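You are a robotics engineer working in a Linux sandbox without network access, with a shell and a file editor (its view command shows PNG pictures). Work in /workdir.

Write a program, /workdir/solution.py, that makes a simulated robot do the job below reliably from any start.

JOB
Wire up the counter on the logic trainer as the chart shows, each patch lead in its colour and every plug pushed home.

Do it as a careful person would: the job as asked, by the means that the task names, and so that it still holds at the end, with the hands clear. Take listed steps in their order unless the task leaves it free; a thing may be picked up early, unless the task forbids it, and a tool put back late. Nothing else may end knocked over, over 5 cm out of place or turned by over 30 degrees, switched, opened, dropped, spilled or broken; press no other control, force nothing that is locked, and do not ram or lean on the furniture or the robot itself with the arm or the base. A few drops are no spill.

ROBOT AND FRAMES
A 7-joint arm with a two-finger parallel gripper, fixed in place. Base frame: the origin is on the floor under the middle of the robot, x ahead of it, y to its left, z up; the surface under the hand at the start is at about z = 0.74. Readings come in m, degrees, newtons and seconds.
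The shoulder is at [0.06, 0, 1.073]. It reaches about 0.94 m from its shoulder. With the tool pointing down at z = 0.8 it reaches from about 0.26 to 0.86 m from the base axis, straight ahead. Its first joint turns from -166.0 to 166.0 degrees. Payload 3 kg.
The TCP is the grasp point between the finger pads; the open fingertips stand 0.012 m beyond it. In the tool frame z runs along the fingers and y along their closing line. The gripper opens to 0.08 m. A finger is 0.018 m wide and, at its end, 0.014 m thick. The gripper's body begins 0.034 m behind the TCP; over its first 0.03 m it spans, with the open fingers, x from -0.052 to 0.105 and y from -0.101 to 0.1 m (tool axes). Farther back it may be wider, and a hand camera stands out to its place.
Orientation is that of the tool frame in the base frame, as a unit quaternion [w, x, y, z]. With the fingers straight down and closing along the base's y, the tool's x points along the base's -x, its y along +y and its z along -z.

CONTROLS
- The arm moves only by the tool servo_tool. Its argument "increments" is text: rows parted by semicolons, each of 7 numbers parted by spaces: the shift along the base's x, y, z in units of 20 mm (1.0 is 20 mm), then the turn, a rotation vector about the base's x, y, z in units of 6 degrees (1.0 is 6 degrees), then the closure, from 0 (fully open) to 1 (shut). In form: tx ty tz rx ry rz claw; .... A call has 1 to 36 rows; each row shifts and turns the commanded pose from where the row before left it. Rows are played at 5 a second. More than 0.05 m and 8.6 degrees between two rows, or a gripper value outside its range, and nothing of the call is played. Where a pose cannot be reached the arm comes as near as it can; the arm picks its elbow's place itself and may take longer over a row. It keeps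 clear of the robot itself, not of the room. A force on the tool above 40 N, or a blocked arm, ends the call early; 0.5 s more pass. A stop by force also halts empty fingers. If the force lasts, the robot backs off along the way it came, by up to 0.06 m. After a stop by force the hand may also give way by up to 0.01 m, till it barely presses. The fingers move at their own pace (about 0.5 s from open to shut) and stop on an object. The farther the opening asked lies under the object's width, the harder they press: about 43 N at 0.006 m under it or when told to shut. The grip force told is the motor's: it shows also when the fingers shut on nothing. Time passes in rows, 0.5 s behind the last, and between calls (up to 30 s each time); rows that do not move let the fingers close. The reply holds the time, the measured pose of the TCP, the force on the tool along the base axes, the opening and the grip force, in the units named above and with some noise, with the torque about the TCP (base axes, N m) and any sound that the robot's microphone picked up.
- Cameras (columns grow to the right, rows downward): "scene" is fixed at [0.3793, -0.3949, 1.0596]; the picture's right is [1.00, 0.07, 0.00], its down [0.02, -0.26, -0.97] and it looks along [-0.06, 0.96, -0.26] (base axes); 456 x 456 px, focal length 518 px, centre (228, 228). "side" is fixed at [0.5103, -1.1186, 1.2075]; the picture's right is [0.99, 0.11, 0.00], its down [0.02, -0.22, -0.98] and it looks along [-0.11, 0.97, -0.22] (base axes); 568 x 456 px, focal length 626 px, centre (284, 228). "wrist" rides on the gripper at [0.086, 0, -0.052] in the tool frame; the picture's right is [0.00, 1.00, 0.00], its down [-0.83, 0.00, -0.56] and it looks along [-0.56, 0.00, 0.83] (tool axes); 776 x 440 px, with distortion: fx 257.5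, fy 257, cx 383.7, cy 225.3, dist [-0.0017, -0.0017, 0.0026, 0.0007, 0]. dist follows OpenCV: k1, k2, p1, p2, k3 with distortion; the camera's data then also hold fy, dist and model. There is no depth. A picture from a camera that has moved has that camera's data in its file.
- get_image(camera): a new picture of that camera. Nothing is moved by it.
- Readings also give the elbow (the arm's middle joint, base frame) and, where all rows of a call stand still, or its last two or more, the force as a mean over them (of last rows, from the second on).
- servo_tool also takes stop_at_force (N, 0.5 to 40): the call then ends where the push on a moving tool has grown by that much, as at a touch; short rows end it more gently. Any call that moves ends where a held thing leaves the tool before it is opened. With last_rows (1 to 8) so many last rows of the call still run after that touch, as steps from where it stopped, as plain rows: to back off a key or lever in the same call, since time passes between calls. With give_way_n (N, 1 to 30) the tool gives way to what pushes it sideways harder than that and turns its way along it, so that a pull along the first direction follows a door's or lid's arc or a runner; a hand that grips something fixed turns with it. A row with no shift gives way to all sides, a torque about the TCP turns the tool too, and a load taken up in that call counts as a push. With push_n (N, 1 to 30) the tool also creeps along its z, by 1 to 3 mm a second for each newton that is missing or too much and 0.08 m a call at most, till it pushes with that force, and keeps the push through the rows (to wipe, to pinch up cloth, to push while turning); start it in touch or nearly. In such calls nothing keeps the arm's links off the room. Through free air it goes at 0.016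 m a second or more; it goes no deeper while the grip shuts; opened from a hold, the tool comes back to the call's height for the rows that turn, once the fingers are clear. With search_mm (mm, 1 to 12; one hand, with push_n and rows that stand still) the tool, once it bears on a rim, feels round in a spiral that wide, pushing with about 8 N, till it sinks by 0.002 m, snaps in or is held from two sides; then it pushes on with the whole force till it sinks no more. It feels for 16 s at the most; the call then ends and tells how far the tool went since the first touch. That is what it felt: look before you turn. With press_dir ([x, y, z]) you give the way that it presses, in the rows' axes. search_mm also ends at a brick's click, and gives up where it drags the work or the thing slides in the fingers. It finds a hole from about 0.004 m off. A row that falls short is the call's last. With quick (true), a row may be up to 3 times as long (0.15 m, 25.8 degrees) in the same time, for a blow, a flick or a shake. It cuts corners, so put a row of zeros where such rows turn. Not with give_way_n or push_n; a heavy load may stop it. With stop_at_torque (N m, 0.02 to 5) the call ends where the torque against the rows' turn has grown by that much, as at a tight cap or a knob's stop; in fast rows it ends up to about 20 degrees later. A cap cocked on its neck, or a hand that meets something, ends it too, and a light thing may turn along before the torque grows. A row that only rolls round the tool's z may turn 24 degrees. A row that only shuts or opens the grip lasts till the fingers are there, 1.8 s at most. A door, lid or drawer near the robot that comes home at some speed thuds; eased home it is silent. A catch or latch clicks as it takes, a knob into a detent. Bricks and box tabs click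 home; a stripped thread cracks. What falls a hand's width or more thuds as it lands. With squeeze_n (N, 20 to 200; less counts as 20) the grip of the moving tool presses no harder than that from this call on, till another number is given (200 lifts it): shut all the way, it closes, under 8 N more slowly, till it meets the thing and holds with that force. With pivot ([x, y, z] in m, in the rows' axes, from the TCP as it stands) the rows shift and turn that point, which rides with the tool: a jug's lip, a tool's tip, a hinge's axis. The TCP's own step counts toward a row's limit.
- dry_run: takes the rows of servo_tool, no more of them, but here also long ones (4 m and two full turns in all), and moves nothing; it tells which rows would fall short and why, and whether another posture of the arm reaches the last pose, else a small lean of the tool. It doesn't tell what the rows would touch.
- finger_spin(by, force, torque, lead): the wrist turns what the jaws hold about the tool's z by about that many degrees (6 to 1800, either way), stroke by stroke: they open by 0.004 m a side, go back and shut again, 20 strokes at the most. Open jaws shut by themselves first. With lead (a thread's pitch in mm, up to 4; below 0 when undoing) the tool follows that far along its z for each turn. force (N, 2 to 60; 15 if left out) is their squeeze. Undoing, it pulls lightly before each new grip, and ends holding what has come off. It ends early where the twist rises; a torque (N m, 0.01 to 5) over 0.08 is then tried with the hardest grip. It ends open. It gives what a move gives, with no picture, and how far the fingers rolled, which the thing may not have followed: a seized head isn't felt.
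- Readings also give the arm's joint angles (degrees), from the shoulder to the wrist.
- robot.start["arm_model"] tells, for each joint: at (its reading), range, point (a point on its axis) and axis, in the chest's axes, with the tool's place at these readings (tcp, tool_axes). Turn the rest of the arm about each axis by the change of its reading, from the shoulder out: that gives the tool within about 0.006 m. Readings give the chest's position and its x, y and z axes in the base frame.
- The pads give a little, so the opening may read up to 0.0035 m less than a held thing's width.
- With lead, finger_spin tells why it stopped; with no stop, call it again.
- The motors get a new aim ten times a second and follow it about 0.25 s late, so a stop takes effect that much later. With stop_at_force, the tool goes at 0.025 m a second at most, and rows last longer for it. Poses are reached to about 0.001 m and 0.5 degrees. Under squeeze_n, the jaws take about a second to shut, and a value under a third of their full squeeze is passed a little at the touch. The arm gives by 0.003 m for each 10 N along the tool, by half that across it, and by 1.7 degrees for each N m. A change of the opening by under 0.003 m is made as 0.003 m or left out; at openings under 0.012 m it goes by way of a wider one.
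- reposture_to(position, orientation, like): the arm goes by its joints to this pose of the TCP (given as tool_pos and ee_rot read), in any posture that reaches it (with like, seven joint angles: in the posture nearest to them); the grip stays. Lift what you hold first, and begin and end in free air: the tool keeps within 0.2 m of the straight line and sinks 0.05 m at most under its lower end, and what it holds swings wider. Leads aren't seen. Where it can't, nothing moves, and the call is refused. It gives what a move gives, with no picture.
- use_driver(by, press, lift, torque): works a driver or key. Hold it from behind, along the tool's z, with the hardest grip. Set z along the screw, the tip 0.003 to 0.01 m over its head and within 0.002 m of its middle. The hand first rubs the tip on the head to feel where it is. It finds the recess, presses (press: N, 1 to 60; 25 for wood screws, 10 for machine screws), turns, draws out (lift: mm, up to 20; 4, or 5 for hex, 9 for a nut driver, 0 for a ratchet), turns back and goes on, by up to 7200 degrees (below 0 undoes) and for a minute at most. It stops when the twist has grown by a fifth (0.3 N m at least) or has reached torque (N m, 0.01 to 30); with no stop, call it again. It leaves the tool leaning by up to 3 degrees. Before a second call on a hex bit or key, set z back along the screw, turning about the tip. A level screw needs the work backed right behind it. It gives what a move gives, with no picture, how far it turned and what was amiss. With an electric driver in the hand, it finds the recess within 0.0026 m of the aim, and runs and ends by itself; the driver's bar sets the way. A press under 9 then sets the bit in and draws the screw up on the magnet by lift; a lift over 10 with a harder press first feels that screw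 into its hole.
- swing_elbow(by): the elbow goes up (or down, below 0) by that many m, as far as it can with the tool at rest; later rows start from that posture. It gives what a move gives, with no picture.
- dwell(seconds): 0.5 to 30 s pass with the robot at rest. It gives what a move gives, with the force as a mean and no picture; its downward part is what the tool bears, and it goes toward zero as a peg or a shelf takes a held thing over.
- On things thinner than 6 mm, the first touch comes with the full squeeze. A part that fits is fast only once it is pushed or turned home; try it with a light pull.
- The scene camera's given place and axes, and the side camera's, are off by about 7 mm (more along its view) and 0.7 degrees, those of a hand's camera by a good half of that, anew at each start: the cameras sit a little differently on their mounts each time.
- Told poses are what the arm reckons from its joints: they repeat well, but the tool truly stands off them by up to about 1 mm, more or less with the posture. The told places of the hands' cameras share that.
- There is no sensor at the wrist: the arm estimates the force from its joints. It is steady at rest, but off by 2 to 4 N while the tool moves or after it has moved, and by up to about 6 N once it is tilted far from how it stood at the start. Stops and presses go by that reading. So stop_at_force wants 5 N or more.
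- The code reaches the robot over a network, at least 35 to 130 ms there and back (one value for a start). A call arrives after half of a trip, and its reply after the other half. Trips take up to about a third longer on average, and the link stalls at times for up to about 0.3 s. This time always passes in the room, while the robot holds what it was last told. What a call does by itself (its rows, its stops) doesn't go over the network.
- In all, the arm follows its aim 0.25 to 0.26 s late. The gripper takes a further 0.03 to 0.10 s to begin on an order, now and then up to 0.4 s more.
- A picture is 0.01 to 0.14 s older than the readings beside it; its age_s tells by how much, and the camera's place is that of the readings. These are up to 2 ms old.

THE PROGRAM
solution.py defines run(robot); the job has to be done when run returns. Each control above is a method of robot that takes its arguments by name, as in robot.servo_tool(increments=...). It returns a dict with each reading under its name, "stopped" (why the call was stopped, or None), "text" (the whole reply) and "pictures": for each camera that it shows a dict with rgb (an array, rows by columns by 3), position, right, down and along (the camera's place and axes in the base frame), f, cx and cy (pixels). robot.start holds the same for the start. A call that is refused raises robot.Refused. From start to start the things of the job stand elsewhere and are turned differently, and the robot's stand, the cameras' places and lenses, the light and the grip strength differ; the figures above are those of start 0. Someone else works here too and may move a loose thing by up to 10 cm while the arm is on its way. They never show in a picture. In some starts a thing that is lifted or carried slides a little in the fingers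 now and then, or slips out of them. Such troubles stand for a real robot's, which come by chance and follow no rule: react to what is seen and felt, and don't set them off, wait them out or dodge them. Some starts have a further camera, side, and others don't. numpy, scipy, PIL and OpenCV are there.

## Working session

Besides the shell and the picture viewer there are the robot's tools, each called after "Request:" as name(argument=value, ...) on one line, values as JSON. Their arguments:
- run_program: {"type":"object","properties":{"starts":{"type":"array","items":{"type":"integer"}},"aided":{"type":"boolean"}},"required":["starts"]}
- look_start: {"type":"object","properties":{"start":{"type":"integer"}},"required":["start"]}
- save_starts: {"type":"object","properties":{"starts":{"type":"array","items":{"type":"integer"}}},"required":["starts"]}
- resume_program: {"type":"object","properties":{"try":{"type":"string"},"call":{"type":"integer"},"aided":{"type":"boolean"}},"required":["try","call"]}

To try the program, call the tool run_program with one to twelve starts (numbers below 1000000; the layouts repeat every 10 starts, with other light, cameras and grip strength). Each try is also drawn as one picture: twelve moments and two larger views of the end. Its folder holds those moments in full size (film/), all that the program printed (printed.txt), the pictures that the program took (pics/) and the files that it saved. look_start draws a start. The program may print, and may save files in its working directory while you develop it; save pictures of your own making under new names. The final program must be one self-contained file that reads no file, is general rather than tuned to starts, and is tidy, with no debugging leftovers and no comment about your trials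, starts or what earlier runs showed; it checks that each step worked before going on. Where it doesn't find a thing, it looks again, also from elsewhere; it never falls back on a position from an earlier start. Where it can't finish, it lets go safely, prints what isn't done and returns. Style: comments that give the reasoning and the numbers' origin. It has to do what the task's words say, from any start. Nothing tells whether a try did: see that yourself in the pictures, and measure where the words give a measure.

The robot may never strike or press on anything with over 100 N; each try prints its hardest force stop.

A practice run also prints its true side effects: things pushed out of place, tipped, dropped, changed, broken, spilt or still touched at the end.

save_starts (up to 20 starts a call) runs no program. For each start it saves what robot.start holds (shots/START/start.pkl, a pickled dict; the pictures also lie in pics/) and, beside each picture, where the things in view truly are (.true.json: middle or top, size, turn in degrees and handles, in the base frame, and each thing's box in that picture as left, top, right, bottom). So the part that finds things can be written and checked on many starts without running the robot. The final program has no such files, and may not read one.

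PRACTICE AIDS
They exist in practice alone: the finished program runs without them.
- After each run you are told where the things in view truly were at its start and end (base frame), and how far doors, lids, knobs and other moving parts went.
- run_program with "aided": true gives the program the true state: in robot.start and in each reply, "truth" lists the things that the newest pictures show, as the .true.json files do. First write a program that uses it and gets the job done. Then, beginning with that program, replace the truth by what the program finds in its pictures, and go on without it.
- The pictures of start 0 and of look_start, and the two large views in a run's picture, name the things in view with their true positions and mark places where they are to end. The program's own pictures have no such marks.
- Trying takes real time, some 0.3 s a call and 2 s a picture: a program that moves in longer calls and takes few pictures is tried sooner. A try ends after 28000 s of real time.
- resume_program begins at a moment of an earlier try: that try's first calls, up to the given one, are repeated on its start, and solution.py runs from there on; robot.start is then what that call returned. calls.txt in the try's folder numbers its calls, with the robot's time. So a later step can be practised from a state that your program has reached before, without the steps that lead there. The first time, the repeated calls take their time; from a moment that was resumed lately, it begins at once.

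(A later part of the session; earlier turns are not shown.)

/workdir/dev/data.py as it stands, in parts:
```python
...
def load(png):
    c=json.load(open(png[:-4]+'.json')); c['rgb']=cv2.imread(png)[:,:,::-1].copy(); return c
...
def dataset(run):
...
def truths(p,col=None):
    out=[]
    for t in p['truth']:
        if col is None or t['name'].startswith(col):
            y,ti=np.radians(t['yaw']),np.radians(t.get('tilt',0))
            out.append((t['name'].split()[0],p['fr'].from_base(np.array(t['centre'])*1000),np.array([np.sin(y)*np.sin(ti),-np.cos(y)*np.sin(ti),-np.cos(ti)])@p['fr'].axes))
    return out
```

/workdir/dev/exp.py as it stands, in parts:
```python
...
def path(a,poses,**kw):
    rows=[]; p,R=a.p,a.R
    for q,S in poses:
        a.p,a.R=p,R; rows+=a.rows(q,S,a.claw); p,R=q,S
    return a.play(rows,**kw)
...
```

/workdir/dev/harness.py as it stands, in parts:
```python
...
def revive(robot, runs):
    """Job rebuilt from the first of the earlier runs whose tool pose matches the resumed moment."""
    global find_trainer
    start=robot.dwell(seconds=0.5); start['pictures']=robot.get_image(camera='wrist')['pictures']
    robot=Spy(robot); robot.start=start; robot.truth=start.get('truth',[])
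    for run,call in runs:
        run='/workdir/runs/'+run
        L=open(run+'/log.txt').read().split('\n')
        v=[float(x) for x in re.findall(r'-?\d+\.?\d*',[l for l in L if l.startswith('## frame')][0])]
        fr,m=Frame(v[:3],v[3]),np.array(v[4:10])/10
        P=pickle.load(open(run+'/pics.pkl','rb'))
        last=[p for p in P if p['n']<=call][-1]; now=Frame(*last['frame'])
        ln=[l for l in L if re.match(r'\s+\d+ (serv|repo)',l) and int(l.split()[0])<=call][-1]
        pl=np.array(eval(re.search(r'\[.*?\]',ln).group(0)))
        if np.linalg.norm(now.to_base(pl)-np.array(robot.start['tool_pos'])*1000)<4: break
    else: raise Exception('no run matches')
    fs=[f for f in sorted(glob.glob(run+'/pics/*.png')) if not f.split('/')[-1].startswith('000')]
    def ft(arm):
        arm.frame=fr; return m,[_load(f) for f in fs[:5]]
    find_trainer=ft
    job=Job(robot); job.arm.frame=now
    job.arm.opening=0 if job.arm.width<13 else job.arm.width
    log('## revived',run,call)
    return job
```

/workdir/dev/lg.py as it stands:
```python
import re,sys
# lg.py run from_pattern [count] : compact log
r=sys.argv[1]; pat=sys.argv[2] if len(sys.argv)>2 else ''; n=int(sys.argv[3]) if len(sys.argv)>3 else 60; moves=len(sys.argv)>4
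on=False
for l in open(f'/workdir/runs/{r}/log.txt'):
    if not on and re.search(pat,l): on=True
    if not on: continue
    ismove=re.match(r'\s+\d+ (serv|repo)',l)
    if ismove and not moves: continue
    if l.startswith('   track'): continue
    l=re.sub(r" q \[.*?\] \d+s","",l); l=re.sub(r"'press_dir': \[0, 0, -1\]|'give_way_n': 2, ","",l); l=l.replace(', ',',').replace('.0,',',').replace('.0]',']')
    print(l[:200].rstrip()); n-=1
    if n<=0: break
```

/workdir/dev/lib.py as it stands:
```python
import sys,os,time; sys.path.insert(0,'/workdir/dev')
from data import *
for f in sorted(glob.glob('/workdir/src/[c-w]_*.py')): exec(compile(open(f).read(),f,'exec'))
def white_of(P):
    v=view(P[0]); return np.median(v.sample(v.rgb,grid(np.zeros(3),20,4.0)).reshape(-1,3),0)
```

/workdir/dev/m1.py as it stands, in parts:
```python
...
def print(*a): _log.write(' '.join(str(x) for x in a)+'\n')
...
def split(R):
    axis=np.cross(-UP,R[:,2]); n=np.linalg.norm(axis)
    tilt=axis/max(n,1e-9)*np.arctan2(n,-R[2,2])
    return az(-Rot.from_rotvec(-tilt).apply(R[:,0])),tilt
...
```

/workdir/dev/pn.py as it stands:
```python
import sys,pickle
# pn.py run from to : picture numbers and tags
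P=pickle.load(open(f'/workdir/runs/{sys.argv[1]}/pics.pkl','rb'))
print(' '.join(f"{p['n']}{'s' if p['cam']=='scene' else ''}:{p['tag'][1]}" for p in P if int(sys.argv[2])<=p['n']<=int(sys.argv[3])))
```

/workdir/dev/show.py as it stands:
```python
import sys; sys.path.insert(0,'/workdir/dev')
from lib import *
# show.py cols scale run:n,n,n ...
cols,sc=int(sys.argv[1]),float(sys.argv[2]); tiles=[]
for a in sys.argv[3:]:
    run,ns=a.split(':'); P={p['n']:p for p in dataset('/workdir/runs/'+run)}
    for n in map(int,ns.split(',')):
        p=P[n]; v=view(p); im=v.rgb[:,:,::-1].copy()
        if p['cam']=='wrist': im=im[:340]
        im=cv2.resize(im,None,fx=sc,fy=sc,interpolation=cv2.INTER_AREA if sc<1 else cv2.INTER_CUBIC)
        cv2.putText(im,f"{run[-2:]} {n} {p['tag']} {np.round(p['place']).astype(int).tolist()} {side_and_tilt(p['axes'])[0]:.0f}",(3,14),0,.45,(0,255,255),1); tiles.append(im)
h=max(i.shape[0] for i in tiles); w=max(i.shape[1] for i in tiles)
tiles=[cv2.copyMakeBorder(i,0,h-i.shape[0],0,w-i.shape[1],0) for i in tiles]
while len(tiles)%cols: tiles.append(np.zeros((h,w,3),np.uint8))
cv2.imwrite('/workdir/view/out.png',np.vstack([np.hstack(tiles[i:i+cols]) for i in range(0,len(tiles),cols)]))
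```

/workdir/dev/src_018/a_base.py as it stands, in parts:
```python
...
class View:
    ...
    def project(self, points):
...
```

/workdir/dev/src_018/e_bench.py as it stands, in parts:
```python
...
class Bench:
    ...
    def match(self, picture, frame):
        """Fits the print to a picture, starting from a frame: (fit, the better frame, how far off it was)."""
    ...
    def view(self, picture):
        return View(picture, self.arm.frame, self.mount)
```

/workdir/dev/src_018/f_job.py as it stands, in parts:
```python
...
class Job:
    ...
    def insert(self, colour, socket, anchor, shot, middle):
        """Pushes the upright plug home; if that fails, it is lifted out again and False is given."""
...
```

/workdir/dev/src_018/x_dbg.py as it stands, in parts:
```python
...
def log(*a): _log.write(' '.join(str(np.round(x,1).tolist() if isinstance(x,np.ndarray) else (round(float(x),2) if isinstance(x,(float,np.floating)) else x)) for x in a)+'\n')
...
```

```bash
cd /workdir; python3 dev/show.py 2 1.0 018_start41:244,251,253,400 018_start45:837,844; grep -m3 "stopped in row" runs/018_start41/log.txt | cut -c1-420; grep -n -A3 -B1 "^249" runs/018_start41/calls.txt | cut -c1-600
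```

```text
  49 serv 114.2 [100.3, -86.7, 16.0] 90 0 F [-0.6, -0.5, 2.0] w 10.5 q [55, 29, 4, 126, -5, 26, -152] 241s {'stop_at_force': 8} {'stopped': "stopped in row 26: the force on the tool changed by as much as was asked; the commanded pose now lies on the row's line, as far along as the tool got", 'stopped in row 26': "the force on the tool changed by as much as was asked; the commanded pose now lies on the row's line, as 
  55 serv 124.9 [69.7, -45.3, 45.3] 45 0 F [-1.3, 0.8, 3.4] w 10.5 q [59, 31, 2, 116, -2, 33, -108] 271s {'stop_at_force': 7} {'stopped': "stopped in row 10: the force on the tool changed by as much as was asked; the commanded pose now lies on the row's line, as far along as the tool got", 'stopped in row 10': "the force on the tool changed by as much as was asked; the commanded pose now lies on the row's line, as fa
  90 serv 183.8 [99.8, -85.3, 15.6] 90 0 F [-0.3, 0.7, -0.6] w 10.9 q [40, 31, 18, 125, -21, 28, -141] 399s {'stop_at_force': 8} {'stopped': "stopped in row 28: the force on the tool changed by as much as was asked; the commanded pose now lies on the row's line, as far along as the tool got", 'stopped in row 28': "the force on the tool changed by as much as was asked; the commanded pose now lies on the row's line, as
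248-248 450.1 s servo_tool
249:249 456.3 s servo_tool
250-250 458.2 s servo_tool
251-251 458.4 s get_image
252-252 463.9 s servo_tool
```

View /workdir/view/out.png

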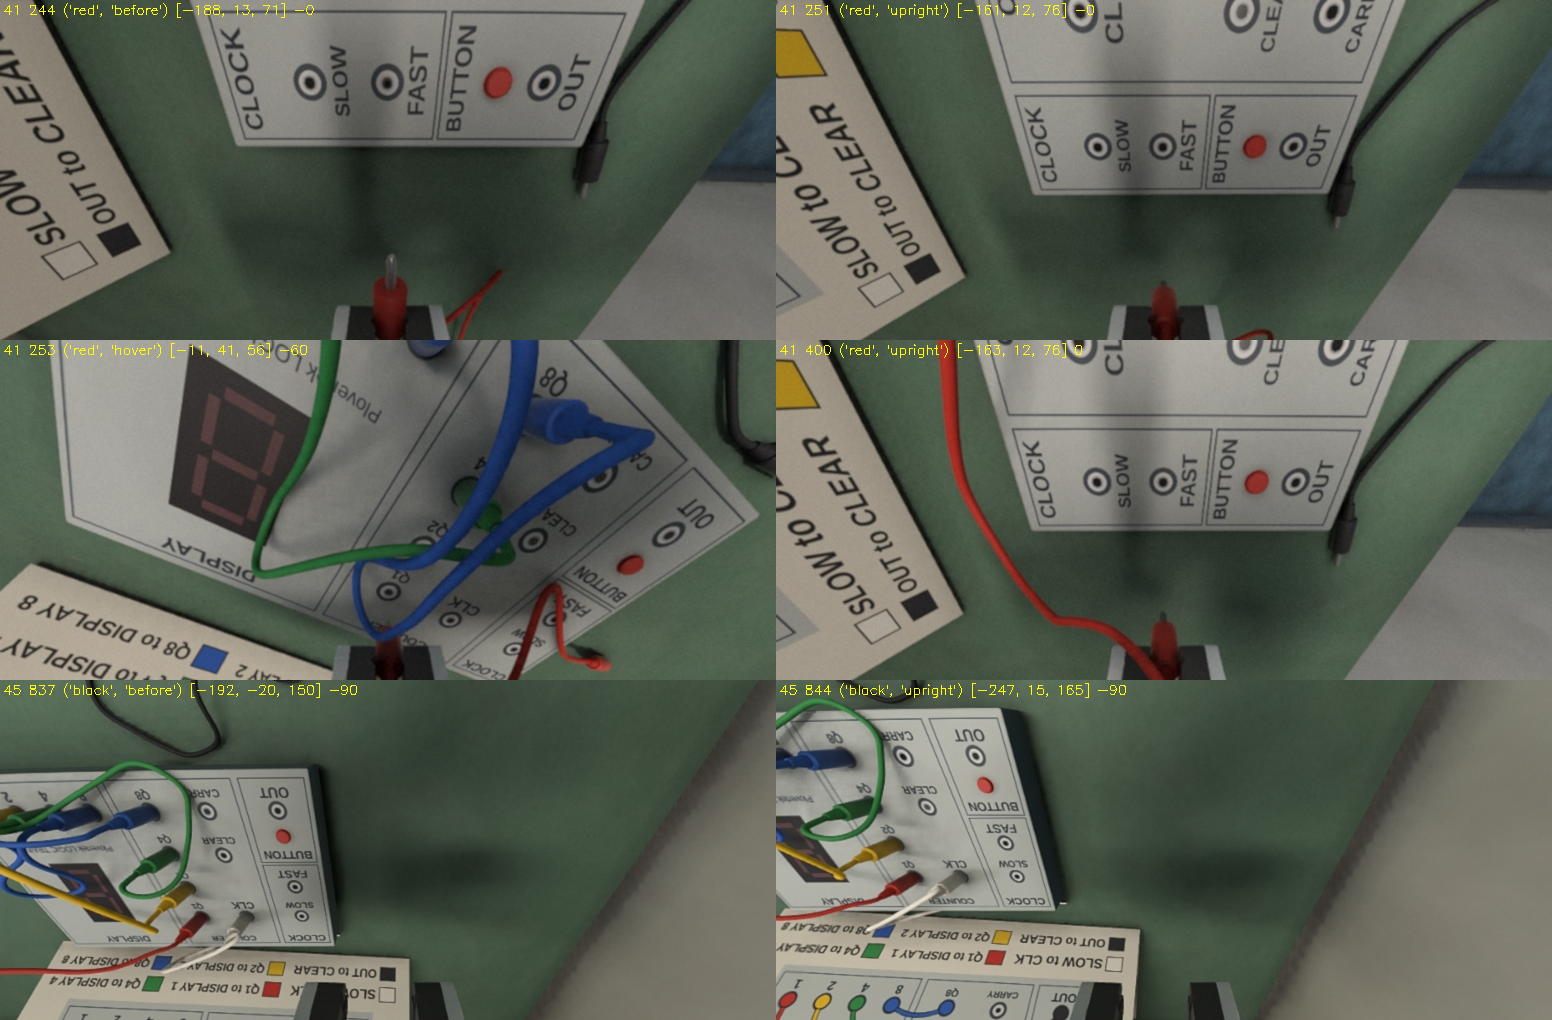

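```bash
cd /workdir; ls runs/018_start45/pics | sed -n '1,4p;300,303p'; ls runs/018_start45/pics | tail -3; sed -i "s|fs=\[f for f in sorted(glob.glob(run+'/pics/\*.png')) if|fs=[f for f in sorted(glob.glob(run+'/pics/*.png'),key=lambda f:int(f.split('/')[-1].split('_')[0])) if|" dev/data.py dev/harness.py; grep -n "sorted(glob" dev/data.py dev/harness.py; python3 dev/lg.py 018_start43 '## ===== red Q1' 120 | grep -vE "^   (rise|felt|pushed|seen|touch)|^## (hover|in |open|before|upright|table)" | cut -c1-170
```

```text
000_scene.json
000_scene.png
000_side.json
000_side.png
365_scene.png
368_wrist.json
368_wrist.png
370_wrist.json
996_wrist.png
998_wrist.json
998_wrist.png
dev/data.py:11:    fs=[f for f in sorted(glob.glob(run+'/pics/*.png'),key=lambda f:int(f.split('/')[-1].split('_')[0])) if not f.split('/')[-1].startswith('000')]
dev/harness.py:21:    fs=[f for f in sorted(glob.glob(run+'/pics/*.png'),key=lambda f:int(f.split('/')[-1].split('_')[0])) if not f.split('/')[-1].startswith('000')]
## ===== red Q1 0
   plugs red [(0.93,[-237,-55,-27],-116,2),(0.92,[-205,-70,-28],-114,3),(0.47,[-231,-4,-29],150,2)]
   plugs red [(0.94,[-237,-55,-27],-115,1),(0.88,[-205,-71,-28],-114,3),(0.49,[-240,-61,-12],-106,64)]
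## grasp [-232.6,-44.8,-19.6] 1.59 -115.0 0.0 24 -12 crowd 0
## hang c [12.5,0.1,7.7] tilt 90 | [([-305,-74,377],46,0),([-323,-120,113],-94,52)]
## laid c [12.2,0.7,7.9] tilt 90 | [([-202,40,142],47,0),([-317,-98,-24],171,18)]
   flat True [-0.4,-0.5,20.6] side 0
## up c [-1.8,0.8,110.1] tilt 1 | [([-15,45,13],-74,89),([-212,135,-27],94,0)]
## ===== red 1 1
   plugs red [(0.43,[-129,97,-28],121,5),(0.38,[-189,91,-22],155,23),(0.36,[-148,62,4],-30,-20)]
   plugs red [(0.31,[-191,90,-21],150,27)]
   plugs yellow [(0.77,[265,-76,-28],-111,-2),(0.74,[231,-64,-28],-110,-2),(0.4,[273,2,-28],-81,-6)]
   plugs white [(0.84,[279,64,-26],-125,-3),(0.84,[308,44,-25],-124,-5),(0.47,[368,-11,-19],-96,-6)]
   plugs black [(0.88,[-122,-143,-29],152,-1),(0.77,[68,-126,-28],45,-3)]
## TROUBLE red no loose plug is found
   plugs red [(0.33,[-141,64,-3],99,29),(0.31,[-192,90,-21],150,27)]
   plugs yellow [(0.75,[264,-76,-27],-111,-2),(0.75,[231,-64,-27],-111,-3),(0.42,[268,29,-29],99,-2)]
   plugs white [(0.86,[279,64,-25],-124,-3),(0.84,[308,43,-25],-124,-5),(0.47,[364,-127,-15],153,38)]
   plugs black [(0.84,[-122,-143,-29],153,-1),(0.78,[68,-126,-27],45,-2)]
   plugs red [(0.32,[-190,89,-20],151,28)]
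   plugs yellow [(0.8,[265,-76,-27],-110,-2),(0.77,[231,-64,-27],-110,-2),(0.43,[268,27,-29],99,-1)]
   plugs white [(0.86,[278,64,-25],-125,-3),(0.84,[308,43,-25],-124,-5),(0.47,[364,-127,-15],154,38)]
   plugs black [(0.85,[-122,-143,-29],153,-2),(0.77,[68,-126,-27],44,-2)]
## TROUBLE red no loose plug is found
   plugs red [(0.33,[-143,66,-6],90,50),(0.32,[-191,89,-20],150,28)]
   plugs yellow [(0.75,[231,-64,-27],-110,-2),(0.74,[265,-76,-28],-111,-2),(0.42,[274,-4,-29],98,-3)]
   plugs white [(0.86,[279,64,-26],-125,-3),(0.84,[308,43,-25],-124,-5),(0.46,[365,-127,-16],147,45)]
   plugs black [(0.84,[-123,-143,-29],153,0),(0.75,[68,-126,-27],45,-2)]
   plugs red []
   cord 54 [[-203,96,-28],[-181,82,-15],[-155,73,-3],[-137,50,2],[-119,27,3],[-90,23,3],[-69,33,21],[-51,45,42],[-27,49,54]]
## pinch [-66.5,35.6,28.2] -145.3 18 185.0 7.06
## fetched c [-34,-17.4,135.6] tilt 1 | [([-14,45,13],-74,89),([-202,97,-27],86,0)]
   plugs red [(0.96,[-200,97,-27],85,-4),(0.31,[-166,46,-16],163,34)]
## TROUBLE red the plug lies too near to something
   plugs red [(0.85,[-201,96,-27],86,-4),(0.4,[-152,49,-15],139,38),(0.38,[-106,15,5],-31,-1)]
## TROUBLE red the plug lies too near to something
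   plugs red [(0.92,[-201,97,-27],86,-3),(0.34,[-146,51,-12],112,44),(0.34,[-199,65,-29],-78,1)]
   plugs yellow [(0.76,[265,-76,-28],-111,-2),(0.72,[231,-64,-28],-111,-3),(0.41,[268,28,-29],98,-1)]
   plugs white [(0.84,[279,64,-26],-125,-3),(0.83,[308,44,-26],-124,-5),(0.47,[364,-126,-15],153,38)]
   plugs black [(0.87,[-123,-143,-29],153,0),(0.8,[68,-126,-28],45,-2)]
   plugs red [(0.89,[-201,97,-27],86,-3),(0.36,[-109,16,7],-36,-8),(0.36,[-184,51,-18],162,27)]
   cord 23 [[-202,75,-28],[-191,51,-23],[-165,44,-9],[-139,37,2]]
   cord 54 [[-195,54,-26],[-170,45,-12],[-144,39,0],[-121,21,5],[-96,6,8],[-69,14,12],[-54,34,29],[-43,47,53],[-18,48,56]]
## pinch [-199.8,60.5,-21.5] -64.47 18 15.0 2.95
## fetched c [-31.4,-6,174.6] tilt 72 | [([-15,45,13],0,90),([-229,52,-24],151,18)]
   plugs red [(0.92,[-228,53,-26],134,14),(0.51,[-224,43,-17],-12,39),(0.48,[-153,23,0],3,-2)]
   plugs red [(0.93,[-229,53,-23],132,12),(0.34,[-181,21,-8],-143,50),(0.33,[-165,8,-17],-143,32)]
## grasp [-221.1,44.1,-13.6] 2.37 132.0 10.0 24 -12 crowd 0
   flat True [-1.8,-0.5,19.2] side 0
## lost 0.47
## lost 0.48
## up c [-0.9,-1.8,108.2] tilt 0 | [([-14,45,13],0,90),([118,-55,12],0,90)]
## ===== yellow Q2 0
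   plugs yellow [(0.62,[231,-64,-28],-111,2),(0.59,[265,-76,-28],-110,0),(0.48,[269,27,-28],102,-5)]
   plugs yellow [(0.78,[263,-77,-23],-109,3),(0.63,[230,-65,-25],-111,5),(0.44,[271,1,-27],95,8)]
## grasp [234.3,-54.2,-17.5] 1.57 -111.0 0.0 24 -12 crowd 0
## hang c [8.8,-0.3,9.8] tilt 92 | [([-308,-76,375],46,-2),([-309,-122,105],-142,73)]
## laid c [9.5,0.6,8.9] tilt 92 | [([-204,37,141],46,-2),([-339,-110,-24],-156,18)]
   flat True [-3.7,-0.8,21.1] side 0
## up c [-5.9,-0.5,109] tilt 0 | [([-15,11,12],0,90),([-200,110,-27],109,0)]
## ===== yellow 2 1
   plugs yellow [(0.64,[-150,28,-6],-54,-26),(0.59,[-196,97,-27],119,-5),(0.45,[-174,59,-23],126,24)]
   plugs yellow [(0.59,[-200,110,-26],108,6),(0.45,[-155,30,-15],130,46),(0.4,[-177,59,-27],-60,11)]
## TROUBLE yellow the plug is not as it seemed
   plugs yellow [(0.54,[-198,108,-26],111,-13),(0.49,[-153,31,-10],124,25),(0.47,[-176,63,-25],128,19)]
   plugs yellow [(0.63,[-200,110,-25],108,17),(0.46,[-149,23,-6],-56,-17),(0.42,[-155,31,-22],-53,-2)]
## TROUBLE yellow the plug is not as it seemed
   plugs yellow [(0.62,[-199,110,-27],108,-6),(0.58,[-147,34,-15],109,32),(0.52,[-180,67,-26],126,17)]
   plugs white [(0.82,[279,64,-26],-125,-3),(0.81,[308,44,-26],-125,-4),(0.46,[364,-127,-14],154,39)]
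   plugs black [(0.83,[-122,-143,-28],153,-3),(0.78,[68,-126,-27],45,-2)]
   plugs yellow [(0.57,[-199,110,-27],107,-6),(0.49,[-179,65,-25],127,18),(0.48,[-152,31,-10],121,28)]
   cord 23 [[-192,90,-29],[-178,64,-26],[-162,42,-15],[-146,19,-3]]
   cord 23 [[-167,49,-19],[-151,28,-6],[-136,4,5],[-120,-17,18]]
   cord 23 [[-142,14,0],[-128,-10,12],[-104,-20,26],[-81,-6,38]]
   cord 54 [[-183,70,-28],[-166,48,-17],[-149,27,-5],[-136,2,6],[-119,-18,18],[-93,-15,32],[-72,3,43],[-47,16,53],[-19,13,54]]
## pinch [-81.4,-6,42.2] -140.84 18 90.0 3.54
## fetched c [-45.9,-35.6,138] tilt 0 | [([-64,18,12],0,90),([-200,100,-26],79,9)]
## trainer slid [-47.8,6.8,0] 6.0 0.84
   plugs yellow [(0.65,[-140,110,-25],62,1),(0.56,[-148,40,-25],-72,-20),(0.53,[-150,41,-14],107,24)]
## TROUBLE yellow the plug lies too near to something
   plugs yellow [(0.58,[-141,108,-23],63,-8),(0.5,[-149,39,-12],107,26),(0.49,[-151,83,-23],81,11)]
## TROUBLE yellow the plug lies too near to something
   plugs yellow [(0.62,[-147,38,-13],103,26),(0.53,[-151,82,-24],80,20),(0.53,[-140,111,-26],63,7)]
   plugs white [(0.87,[357,-1,-25],-130,-5),(0.84,[330,23,-25],-130,-3),(0.34,[111,-80,7],4,-7)]
   plugs black [(0.82,[-90,-142,-29],147,-1),(0.77,[100,-145,-27],39,-3)]
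```

```bash
cd /workdir; cat > dev/free.py <<'E'
import re,sys,glob
rows=[]
for f in sorted(glob.glob(f'/workdir/runs/{sys.argv[1]}*/log.txt')):
    run=f.split('/')[-2]; s=''
    for l in open(f):
        l=l.strip().replace(', ',',')
        if l.startswith('## ====='): cur=l[9:].split(); s=''
        m=re.match(r'## (laid|before|upright|hover|up) c .*\| (.*)',l)
        if m:
            ps=eval(m[2]); 
            if len(ps)==2:
                q=min(ps,key=lambda p:p[0][2]); s+=f' {m[1][:3]}{q[0][:2]}{"" if q[0][2]<-20 else "z%d"%q[0][2]},{q[1]}'.replace(', ',',')
                if m[1]=='up' and cur[1] in('4','8','Q1','Q2','CLK','CLEAR'): rows.append((cur[0],run[-2:],s))
for r in sorted(rows): print(*r)
E
python3 dev/free.py 018
```

```text
black 40  lai[-315,-103],-109 bef[-313,-104],-48 upr[-313,-97],-132 hov[-234,-62],-153 up[-234,-61],-154
black 41  lai[-345,-91],-129 bef[-341,-81],-104 upr[-325,-29],-133 hov[-229,8],-169 up[-229,7],-164
black 42  lai[-334,-105],-151 bef[-366,-102],-176 upr[-363,-72],-170 hov[-251,-37],163 up[-252,-35],152
black 43  lai[-308,-92],-139 bef[-301,-90],-107 upr[-312,-45],-140 hov[-218,-17],-177 up[-217,-28],-148
black 44  lai[-337,-105],-139 bef[-340,-104],-147 upr[-333,-103],-156 hov[-254,-60],-175 up[-260,-55],170
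black 45  lai[-310,-31],-180 bef[-313,-9],28 upr[-284,-2],37 hov[-176,44],-1 up[-175,45],18
green 40  lai[-163,-156],-179 bef[-142,-180],178 upr[-93,-212],-167 hov[-65,-184],-125 up[-63,-185],-109
green 41  lai[-164,-158],-175 bef[-147,-180],-178 upr[-101,-200],-170 hov[-62,-168],-136 up[-63,-169],-112
green 42  lai[-161,-156],-175 bef[-147,-178],-178 upr[-108,-195],179 hov[-65,-171],-132 up[-66,-172],-112
green 43  lai[-164,-154],-176 bef[-149,-177],-177 upr[-98,-179],-174 hov[-73,-160],-144 up[-72,-163],-120
green 44  lai[-161,-131],174 bef[-72,-160],159 upr[-25,-182],-178 hov[-14,-173],-160 up[-57,-173],-171
green 45  lai[-171,-134],177 bef[-86,-146],150 upr[-68,-148],174 hov[-53,-142],-178 up[-96,-128],173
red 40  lai[-335,-114],-129 bef[-332,-105],-107 upr[-328,-81],-128 hov[-187,21],-163 up[-189,21],-144
red 41  lai[-299,-80],-108 bef[-303,-80],-106 upr[-288,-74],-91 hov[-161,18],-111 up[-162,18],-111
red 41  lai[-340,-71],-152 bef[-398,-61],-166 upr[-371,-29],-167 hov[-223,40],-164 up[-191,57],-154
red 42  lai[-336,-115],-129 bef[-334,-109],-109 upr[-326,-84],-129 hov[-181,29],-155 up[-181,28],-146
red 43  lai[-317,-98],171 bef[-354,-67],122 upr[-339,-26],120 hov[-211,136],101 up[-212,135],94
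red 44  lai[-334,-115],-130 bef[-333,-108],-108 upr[-329,-84],-128 hov[-190,15],-161 up[-192,14],-142
red 45  lai[-316,-111],-123 bef[-314,-106],-100 upr[-316,-85],-121 hov[-189,14],-158 up[-190,14],-139
white 40  lai[-344,-101],-137 bef[-362,-99],-133 upr[-355,-72],-166 hov[-265,-1],-164 up[-275,6],176
white 41  lai[-315,-118],-124 bef[-314,-113],-103 upr[-311,-91],-123 hov[-204,17],-149 up[-203,18],-134
white 42  lai[-340,-102],-135 bef[-353,-100],-154 upr[-363,-91],-142 hov[-270,0],-160 up[-277,6],-180
white 43  lai[-294,-123],-120 bef[-294,-117],-91 upr[-300,-95],-116 hov[-205,12],-145 up[-204,13],-133
white 44  lai[-330,-113],-130 bef[-327,-106],-109 upr[-320,-83],-128 hov[-203,23],-150 up[-202,26],-129
white 45  lai[-276,-64]z-18,-3 lai[-339,-71],-103 bef[-331,-67],-149 upr[-273,-36],-140 hov[-65,97],136 up[-96,92],158
yellow 40  lai[-296,-79],-123 bef[-290,-110],-89 upr[-298,-87],-116 hov[-183,8],-163 up[-184,8],-152
yellow 41  lai[-339,-104],-134 bef[-369,-104],-139 upr[-363,-77],-161 hov[-220,3],-159 up[-234,15],165
yellow 42  lai[-303,-97],-116 bef[-346,-82],168 upr[-349,43],165 hov[-231,38],160 up[-232,40],149
yellow 43  lai[-339,-110],-156 bef[-205,156],34 upr[-214,146],69 hov[-200,110],121 up[-200,110],109
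yellow 44  lai[-340,-106],-121 bef[-293,-107],-69 upr[-288,-101],-95 hov[-195,37],-179 up[-194,36],-163
yellow 45  lai[-333,-112],-126 bef[-330,-106],-112 upr[-321,-80],-127 hov[-185,16],-166 up[-185,15],-155
```

```bash
cd /workdir; F='^   (rise|felt|pushed|seen|touch|plugs (blue|red|yellow|white|black))|^## (hover|open|table)'; python3 dev/lg.py 018_start44 '## ===== green Q4 1' 75 | grep -vE "$F" | cut -c1-150 | head -52
```

```text
## ===== green Q4 1
   plugs green [(0.85,[-57,-173,-25],179,18),(0.54,[65,-48,6],-121,0),(0.39,[6,-171,-17],171,39)]
   plugs green [(0.91,[-57,-173,-23],179,13),(0.34,[-8,-173,-18],178,27)]
## grasp [-46.2,-172.8,-13.3] 0.85 179.0 0.0 24 -12 crowd 0
## before c [10.2,-1.1,13.7] tilt 84 | [([61,-56,12],0,90),([100,-122,56],93,6)]
   flat True [-4.1,-0,28] side 90
## upright c [-2.2,-1.4,25.3] tilt 6 | [([61,-56,12],0,90),([99,-109,51],123,84)]
## in  c [8.9,-0.3,12.2] tilt 85 | [([61,-55,12],54,89),([-13,-27,8],-117,5)]
## up c [8.6,-0.1,12.5] tilt 86 | [([61,-56,12],54,89),([-13,-28,97],-117,4)]
## TROUBLE green Q4 the plug does not go home
## put c [-71.9,10.1,158.7] tilt 47 | [([61,-56,12],0,90),([-46,-134,-24],-153,18)]
## ===== green Q4 2
   plugs green [(0.74,[-45,-134,-24],152,13),(0.48,[-26,-96,-16],-161,-26),(0.44,[22,-87,-11],-170,65)]
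   plugs green [(0.79,[-46,-133,-22],149,13),(0.4,[-22,-144,-14],-29,53),(0.36,[-24,-126,-19],-63,25)]
## grasp [-36.1,-138.5,-12.8] 0.87 149.0 0.0 24 -12 crowd 0
## before c [2.9,-1.4,14.4] tilt 85 | [([61,-55,12],0,90),([100,-130,56],-105,5)]
   flat True [-7,-0.5,24.1] side 90
## upright c [-8.5,-1.5,24.1] tilt 9 | [([61,-55,12],0,90),([98,-111,52],-158,81)]
## TROUBLE green Q4 the barrel is not between the fingers
## ===== green Q4 3
   plugs green [(0.52,[-20,-97,-9],-19,50),(0.51,[-28,-94,2],120,2),(0.48,[-11,-107,-18],112,-15)]
   plugs green [(0.55,[-9,-107,-17],-46,29),(0.41,[-10,-108,-26],110,7),(0.36,[8,-155,-24],-67,-5)]
## TROUBLE green the plug is not as it seemed
   plugs green [(0.51,[-29,-93,3],126,1),(0.45,[-11,-106,-18],113,-22),(0.44,[-24,-96,-6],-27,53)]
   plugs green [(0.54,[-9,-107,-17],-45,29),(0.42,[-10,-109,-27],111,10),(0.38,[-31,-84,16],-140,80)]
## TROUBLE green the plug is not as it seemed
   plugs green [(0.49,[-9,-107,-20],-46,34),(0.4,[-6,-107,-24],-85,-5),(0.34,[2,-142,-18],-71,-20)]
   plugs green [(0.42,[-30,-92,2],131,-21),(0.4,[-9,-109,-20],-51,33),(0.32,[10,-146,-9],-180,64)]
   cord 53 [[-34,-82,2],[-24,-103,1],[-8,-117,-20],[2,-141,-20],[14,-151,4],[27,-133,21],[34,-108,35],[43,-83,49],[56,-59,50]]
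## pinch [3.7,-144.4,-12.8] 116.65 18 100.0 4.07
## TROUBLE green the cord is not between the fingers
   plugs green [(0.51,[-31,-103,-14],-31,40),(0.49,[-38,-100,-5],107,50),(0.45,[-10,-115,-27],116,-8)]
   plugs green [(0.47,[-8,-115,-23],-33,7),(0.4,[-39,-94,-7],-91,76),(0.36,[15,-162,-27],-60,-8)]
## TROUBLE green the plug is not as it seemed
   plugs green [(0.44,[-20,-109,-18],160,-36)]
   plugs green [(0.43,[-20,-109,-18],160,-36)]
   cord 54 [[-38,-92,-14],[-29,-110,-10],[-10,-119,-30],[5,-144,-29],[18,-155,-7],[32,-139,12],[36,-112,25],[44,-88,41],[54,-63,51]]
## pinch [2.5,-140,-21.5] 115.55 18 85.0 4.48
## TROUBLE green something lies under the fingers
   plugs green [(0.43,[-17,-107,-17],153,-38)]
   plugs green [(0.41,[-18,-106,-18],154,-39)]
```

```bash
cd /workdir; cat > dev/t21.py <<'E'
import sys; sys.path.insert(0,'/workdir/dev')
from lib import *
# dataset of insertions: shots + truth
out=[]
for run in sorted(glob.glob('/workdir/runs/018*')):
    P=dataset(run)
    for i,p in enumerate(P):
        if p['tag'][1]=='upright' and p['cam']=='wrist' and i+2<len(P) and P[i+1]['tag'][1]=='hover' and P[i+2]['tag'][1]=='touch':
            sh=[P[i-1],p,P[i+1],P[i+2]]; col=p['tag'][0]; tr=[]
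            for q in sh:
                t=truths(q,col)
                if t:
                    c,m,a=min(t,key=lambda t:np.linalg.norm(t[1]-q['place']))
                    tr.append(((m-q['place'])@q['axes'],a@q['axes']) if np.linalg.norm(m-q['place'])<40 else None)
                else: tr.append(None)
            out.append(dict(run=run[-2:],col=col,shots=sh,tr=tr,white=white_of([w for w in P if w['cam']=='wrist' and abs(w['place'][2]-280)<8 and abs(w['place'][0])<40])))
pickle.dump(out,open('/workdir/dev/ins18.pkl','wb')); print(len(out))
E
python3 dev/t21.py; cat > dev/t22.py <<'E'
import sys; sys.path.insert(0,'/workdir/dev')
from lib import *
D=pickle.load(open('/workdir/dev/ins18.pkl','rb'))
tilt=lambda t: -1 if t is None else np.degrees(np.arccos(min(1,t[1][2])))
sel=[d for d in D if tilt(d['tr'][1])>3.5]+[d for d in D if 0<=tilt(d['tr'][1])<2][::3]
tiles=[]
for d in sel[:24]:
    row=[]
    for q,t in list(zip(d['shots'],d['tr']))[1:]:
        v=view(q); x0,y0,w,h=362,255,44,56; S=4
        im=cv2.resize(v.rgb[y0:y0+h,x0:x0+w,::-1],None,fx=S,fy=S,interpolation=cv2.INTER_CUBIC)
        cv2.putText(im,f"{d['run']} {q['n']} t{tilt(t):.0f}",(3,14),0,.5,(0,255,255),1); row.append(im)
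    tiles.append(np.hstack(row+[np.zeros((h*S,6,3),np.uint8)]))
tiles=tiles[:18]
while len(tiles)%3: tiles.append(tiles[0]*0)
cv2.imwrite('/workdir/view/out.png',np.vstack([np.hstack(tiles[i:i+3]) for i in range(0,len(tiles),3)]))
E
python3 dev/t22.py
```

```text
75
```

View /workdir/view/out.png

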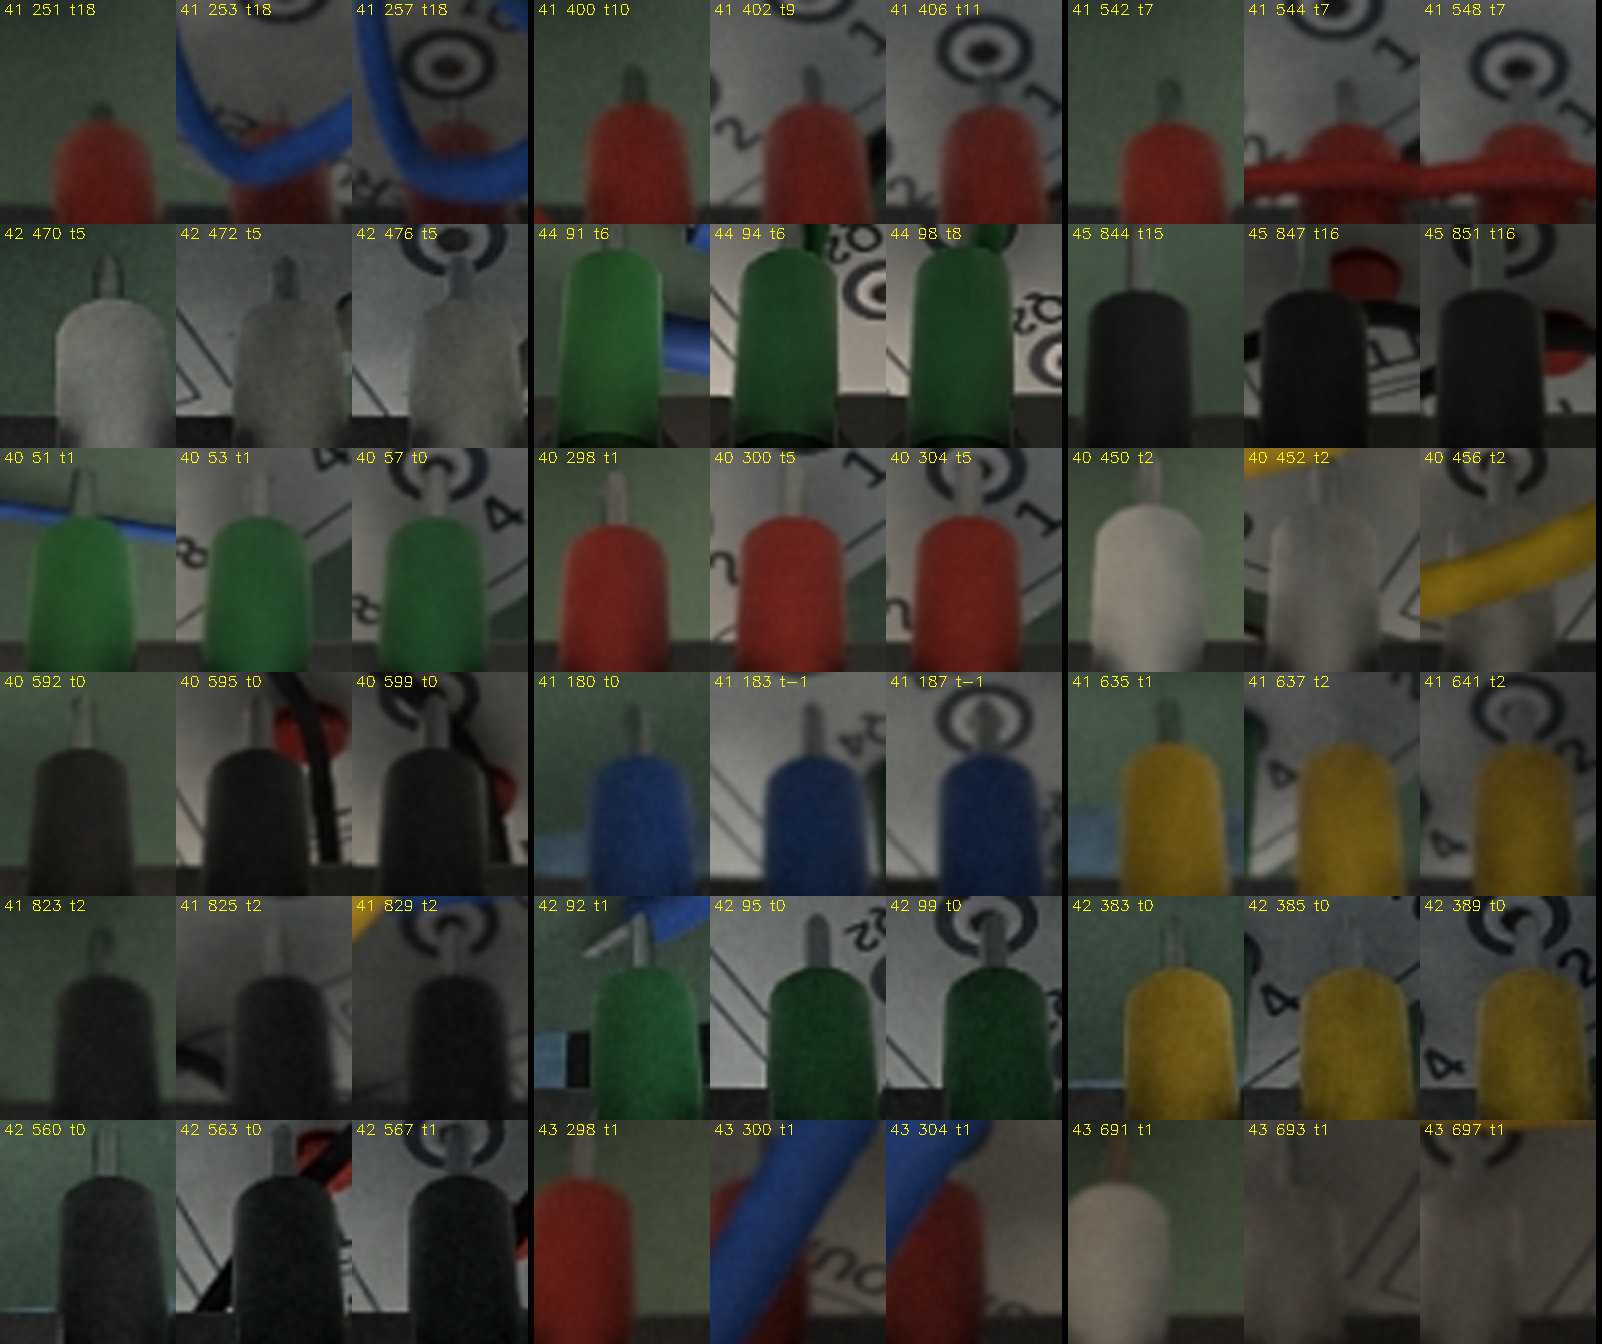

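```bash
cd /workdir; for s in 40 41 43 44 45; do grep -n -E "trainer slid" runs/018_start$s/log.txt | while IFS=: read n rest; do prev=$(head -$n runs/018_start$s/log.txt | grep -E '^## (=====|pinch|grasp|TROUBLE|up |put|fetched|laid|before)' | tail -2 | cut -c4-42 | tr '\n' '|'); mv=$(head -$n runs/018_start$s/log.txt | grep -E '^ +[0-9]+ (serv|repo)' | tail -1 | awk '{print $1,$4,$5,$6,$7}'); echo "$s ${rest:16} @ $mv  <- $prev"; done; done | sed 's/, /,/g' | cut -c1-170
```

```text
40 [0.1,9.8,0.0] 0.0 0.58 @ 28 [-111.3,-219.5,150.1] -90  <- ===== green 4 0|
40 [-0.5,-9.4,0.0] 0.0 1.01 @ 30 [-118.9,-192.7,111.2] 21  <- ===== green 4 0|
40 [8.1,14.7,0.0] -6.23 0.8 @ 516 [-121.5,-210.8,148.8] -90  <- up c [-3.3,2.8,101.7] tilt 1 | [([-58|===== black CLEAR 0|
40 [-7.3,-16.2,0.0] 6.0 0.82 @ 518 [-121.1,-160.7,111.2] -171  <- up c [-3.3,2.8,101.7] tilt 1 | [([-58|===== black CLEAR 0|
41 [-8.1,-24.1,0.0] 10.5 0.78 @ 224 [-289.7,-145.5,165.8] -90  <- put c [-68.9,-2.2,166.5] tilt 62 | [(|===== red Q1 0|
43 [6.8,13.6,0.0] -1.77 0.63 @ 116 [-1.8,-216.2,149.6] -90  <- up c [-5.2,1.3,107.1] tilt 0 | [([-15|===== blue 8 0|
43 [-6.2,-13.7,0.0] 1.76 0.79 @ 119 [-57.9,-192.9,165.2] -90  <- ===== blue 8 0|TROUBLE blue the plug lies too near to |
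43 [-47.8,6.8,0.0] 6.0 0.84 @ 565 [-179.3,1.2,164.8] -90  <- pinch [-81.4,-6.0,42.2] -140.84 18 90|fetched c [-45.9,-35.6,138.0] tilt 0 |
43 [-26.2,-0.1,0.0] 0.91 0.84 @ 657 [-257.6,2.8,165.6] -90  <- pinch [-132.2,5.2,19.6] 113.12 18 35.|fetched c [68.8,69.3,172.2] tilt 72 ||
43 [-6.9,9.8,0.0] -4.69 0.83 @ 890 [-169.0,1.1,165.4] -90  <- pinch [-100.6,-13.9,15.3] -149.15 18 |fetched c [6.0,-68.4,140.5] tilt 77 ||
44 [1.4,9.0,0.0] -1.48 0.56 @ 28 [-95.7,-225.2,148.9] -90  <- ===== green 4 0|
44 [-1.5,-8.8,0.0] 1.48 0.91 @ 30 [-87.0,-139.5,110.7] -22  <- ===== green 4 0|
44 [15.4,7.8,0.0] 4.64 0.86 @ 469 [160.4,-18.4,165.1] -90  <- up c [-0.5,-2.8,103.6] tilt 1 | [([11|===== yellow Q2 0|
44 [-30.3,-37.6,0.0] -19.5 0.85 @ 1077 [-85.5,-159.7,165.1] -90  <- pinch [-3.7,-127.2,10.2] -123.39 18 1|fetched c [-48.8,-13.7,137.9] tilt 0 |
44 [-41.9,14.8,0.0] -9.0 0.8 @ 1435 [-213.4,-9.8,165.5] -90  <- pinch [-113.7,-2.2,37.6] -143.76 18 9|fetched c [-45.1,-34.0,138.2] tilt 0 |
45 [18.7,10.2,0.0] 6.0 0.84 @ 373 [162.2,-2.5,165.7] -90  <- up c [-0.5,-4.0,105.1] tilt 1 | [([11|===== yellow Q2 0|
45 [-2.3,9.3,0.0] 0.0 0.82 @ 530 [246.4,-211.8,149.9] -90  <- up c [-4.8,0.7,110.9] tilt 2 | [([88,|===== white CLK 0|
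45 [-4.4,0.7,0.0] 4.9 0.7 @ 532 [190.8,-196.0,111.4] -98  <- up c [-4.8,0.7,110.9] tilt 2 | [([88,|===== white CLK 0|
45 [4.9,-10.1,0.0] -4.87 0.84 @ 540 [291.5,-210.5,165.2] -90  <- ===== white CLK 0|TROUBLE white the plug is not as it see|
45 [-4.4,14.5,0.0] 3.84 0.73 @ 544 [188.6,-190.2,111.1] -95  <- ===== white CLK 0|TROUBLE white the plug is not as it see|
45 [5.0,-2.8,0.0] 1.54 0.53 @ 550 [-220.8,-140.8,219.8] -90  <- TROUBLE white the plug is not as it see|TROUBLE white the plug is not as it see|
45 [-1.2,-11.3,0.0] -5.45 0.85 @ 552 [0.1,-138.3,219.8] -90  <- TROUBLE white the plug is not as it see|TROUBLE white the plug is not as it see|
45 [-1.9,8.4,0.0] 0.0 0.76 @ 562 [182.3,-231.6,165.1] -90  <- TROUBLE white the plug is not as it see|TROUBLE white the plug is not as it see|
45 [2.4,-9.2,0.0] 0.0 0.8 @ 564 [292.7,-202.4,165.0] -90  <- TROUBLE white the plug is not as it see|TROUBLE white the plug is not as it see|
45 [2.6,9.3,0.0] -1.56 0.79 @ 763 [-161.8,-213.7,149.8] -90  <- TROUBLE white no free stretch of its co|===== black CLEAR 0|
45 [-2.1,-9.4,0.0] 1.52 1.0 @ 778 [-188.0,13.6,69.5] 0  <- grasp [-151.0,-169.4,-20.5] 1.67 -131|laid c [11.8,0.1,7.5] tilt 90 | [([-2|
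45 [-0.2,5.9,0.0] -2.22 0.63 @ 843 [-85.9,-100.9,75.6] 90  <- grasp [-171.8,46.3,-18.0] 9.12 142.0 |before c [7.8,-1.3,9.1] tilt 88 | [([|
45 [2.1,-3.0,0.0] 0.0 0.75 @ 988 [325.1,-162.3,163.9] -90  <- grasp [371.8,-178.1,-11.9] 0.23 168.0|TROUBLE white something lies under the |
45 [-2.9,2.9,0.0] 0.0 0.85 @ 993 [214.8,-191.8,164.5] -90  <- TROUBLE white something lies under the |TROUBLE white no free stretch of its co|
```

```bash
cd /workdir; python3 dev/lg.py 018_start45 '^  35[6-7] ' 24 m | cut -c1-130; python3 dev/pn.py 018_start45 350 380;  python3 dev/lg.py 018_start41 '## ===== black aside' 40 m | cut -c1-130 | tail -26; python3 dev/pn.py 018_start41 195 230
```

```text
  357 serv 612.0 [123.9,-49.3,50.2] 45 0 F [0.1,-0.8,-1] w 10.7
  358 serv 613.9 [123.9,-49.2,44.4] 45 0 F [1.3,-0.1,0.3] w 10.7 {'stop_at_force': 7} {'stopped': "stopped in row 7: the force on 
  359 serv 615.1 [123.6,-49,52.3] 45 0 F [0.5,-0.4,-0.5] w 10.7
   touch [-1.9,0.3,19.9] ring [0.3,-0.2,0]
  361 serv 616.7 [119.8,-54.3,49] 45 0 F [1.9,-0.5,-0.6] w 10.7
  362 serv 619.1 [119.6,-54,40.3] 45 0 F [1.6,-0.9,0.9] w 10.7 {'stop_at_force': 7} {'stopped': "stopped in row 9: the force on th
   felt (0,0) depth 4.1 hand [-0.8,-0.3,4.1]
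  363 serv 621.0 [119.4,-53.8,35.9] 45 0 F [-0.2,-1.6,10.9] w 10.7 {'push_n': 12,}
   pushed 12 0  depth 8.5 F [-1.3,1.1,-10.9]
  364 serv 623.0 [119.6,-53.6,30.5] 45 0 F [2.6,-4.6,24.3] w 10.7 {'push_n': 24,'give_way_n': 3,} {'heard': 'snap'}
   pushed 24 0 snap depth 13.9 F [-1.3,5.3,-24.3]
## in snap c [-3.4,-1,19.4] tilt 1 | [([118,-55,11],33,89),([-14,45,11],0,90)]
  366 serv 624.0 [119.7,-53.7,30.4] 45 0 F [-0.6,4.1,1.9] w 10.7
  367 serv 625.4 [119.7,-53.7,30.4] 45 0 F [0.8,-0.1,0.1] w 17.7
## open c [-3.4,-1.1,19.4] tilt 1 | [([118,-55,11],33,89),([-14,45,11],0,90)]
  369 serv 626.9 [119.9,-56,59.5] 45 1 F [0.4,-0.4,-0.5] w 17.7
   rise [0.4,-0.4,-0.5]
  370 serv 628.2 [120,-56,116.2] 45 1 F [2,0.7,-10.2] w 17.7
## up c [-0.5,-4,105.1] tilt 1 | [([118,-55,11],33,89),([-14,45,11],0,90)]
## ===== yellow Q2 0
  372 serv 629.3 [118.9,-56.6,149.6] 45 1 F [-0.8,0.6,-14.4] w 18.3
  373 repo 632.9 [162.2,-2.5,165.7] -90 0 F [0.9,-1.2,-1.1] w 17.7
## trainer slid [18.7,10.2,0] 6.0 0.84
  375 serv 634.6 [273.6,27.5,165.6] -90 0 F [0.5,-0.9,-1.3] w 17.7
354:upright 356:hover 360:touch 365:in 368:open 371s:up 374:find 376:find 378:find 380:near
  212 serv 385.0 [-174.6,-63.3,67.6] -113 0 F [-1.7,2.4,-2.2] w 10.9
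  213 serv 389.0 [-175.9,-64.6,387.6] -113 0 F [-1,1.6,1.3] w 10.9
  214 serv 392.7 [93.8,-138.9,385.3] -174 0 F [-1.2,1.6,1.5] w 10.9
## hang c [12,0.5,7.4] tilt 110 | [([109,-119,100],82,78),([82,-140,378],-174,-20)]
  216 serv 398.1 [-59.3,-154.4,149.2] -175 0 F [1,2.2,2.3] w 10.9
## laid c [12.6,0.4,7.2] tilt 110 | [([122,-135,-26],33,18),([-72,-155,142],-175,-20)]
  218 serv 401.3 [-119.7,-159,34.2] -174 30 F [0.4,1.7,2.3] w 10.9
  219 serv 404.3 [-120.9,-160.1,-9.6] -175 30 F [0.5,0.7,3.3] w 10.9 {'stop_at_force': 6}
  220 serv 405.4 [-120.4,-161.6,-9.7] -175 30 F [1.8,-2.3,4] w 25.1
  221 serv 407.4 [-120.5,-160.4,149.8] -175 30 F [2.9,0.8,1.4] w 25.7
## put c [-68.9,-2.2,166.5] tilt 62 | [([112,-107,-28],35,3),([-143,-165,-29],-159,0)]
  223 serv 408.3 [-120.7,-160.3,149.4] -175 30 F [2.9,1,1.3] w 25.7
## ===== red Q1 0
  224 repo 410.7 [-289.7,-145.5,165.8] -90 0 F [0.3,1,1.1] w 25.7
## trainer slid [-8.1,-24.1,0] 10.5 0.78
  226 serv 412.7 [-180.7,-117.1,164.1] -90 0 F [0.4,0.5,0.4] w 25.7
  228 serv 414.1 [-235.1,-181.5,150] -90 0 F [-0.4,1,-0.1] w 25.7
   plugs red [(0.97,[-290,-62,-28],-122,2),(0.96,[-259,-80,-28],-118,-1),(0.41,[-269,-94,22],-118,-2)]
  230 repo 418.2 [-245.6,-75.6,110.7] -122 0 F [-0.1,0,0.5] w 25.7
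  232 serv 419.5 [-276.9,-39.6,55] -122 0 F [0.2,-0.5,1.4] w 22.9
   plugs red [(0.99,[-290,-62,-28],-120,2),(0.96,[-259,-79,-29],-118,1),(0.48,[-292,-66,-17],-118,37)]
## grasp [-284.6,-51.9,-20.5] 1.22 -120.0 0.0 24 -12 crowd 0
## table c [24.9,0.5,83.6] tilt 90 | [([-290,-61,-29],-120,0),([-259,-78,-29],-118,0)]
  234 serv 422.6 [-284.8,-51.7,-6.9] -120 0 F [0.2,1.1,3.1] w 22.9
  235 serv 423.8 [-283.8,-52,-21.8] -121 0 F [-1.2,1.9,3.5] w 22.9 {'stop_at_force': 8}
  236 serv 425.0 [-283.9,-52.1,-21.6] -121 0 F [-1.2,1.9,3.6] w 10.9 {'squeeze_n': 20}
197s:up 200:find 202:find 204:find 206:near 208:near 215s:hang 217s:laid 222s:put 225:find 227:find 229:find
```

```bash
cd /workdir; cat > dev/sc.py <<'E'
import sys; sys.path.insert(0,'/workdir/dev')
from lib import *
# sc.py cols run:n,n  : scene pictures cropped round the trainer (wrist pictures scaled)
cols=int(sys.argv[1]); tiles=[]; W,H=520,400
for a in sys.argv[2:]:
    run,ns=a.split(':'); P={p['n']:p for p in dataset('/workdir/runs/'+run)}
    for n in map(int,ns.split(',')):
        p=P[n]; v=view(p); im=v.rgb[:,:,::-1].copy()
        if p['cam']=='scene':
            c=v.project(np.array([-40,-40,50.])); im=cv2.getRectSubPix(im,(W//2,H//2),(float(c[0]),float(c[1]))); im=cv2.resize(im,(W,H),interpolation=cv2.INTER_CUBIC)
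        else: im=im[:H,384-W//2:384+W//2].copy()
        cv2.putText(im,f"{run[-2:]} {n} {p['tag']} {np.round(p['place']).astype(int).tolist()}",(3,14),0,.45,(0,255,255),1); tiles.append(im)
while len(tiles)%cols: tiles.append(tiles[0]*0)
cv2.imwrite('/workdir/view/out.png',np.vstack([np.hstack(tiles[i:i+cols]) for i in range(0,len(tiles),cols)]))
E
python3 dev/sc.py 3 018_start45:356,368,371 018_start41:206,215,222; grep -h -B1 "^## up" runs/018*/log.txt | grep serv | awk '{print $12}' | tr -d ']' | sort -n | head -20 | tr '\n' ' '
```

```text
-10.2 -6.2 -2.8 -2.7 -2.7 -2.6 -2.4 -2.1 -2.1 -2.1 -2.0 -1.9 -1.8 -1.8 -1.7 -1.7 -1.6 -1.6 -1.5 -1.5 
```

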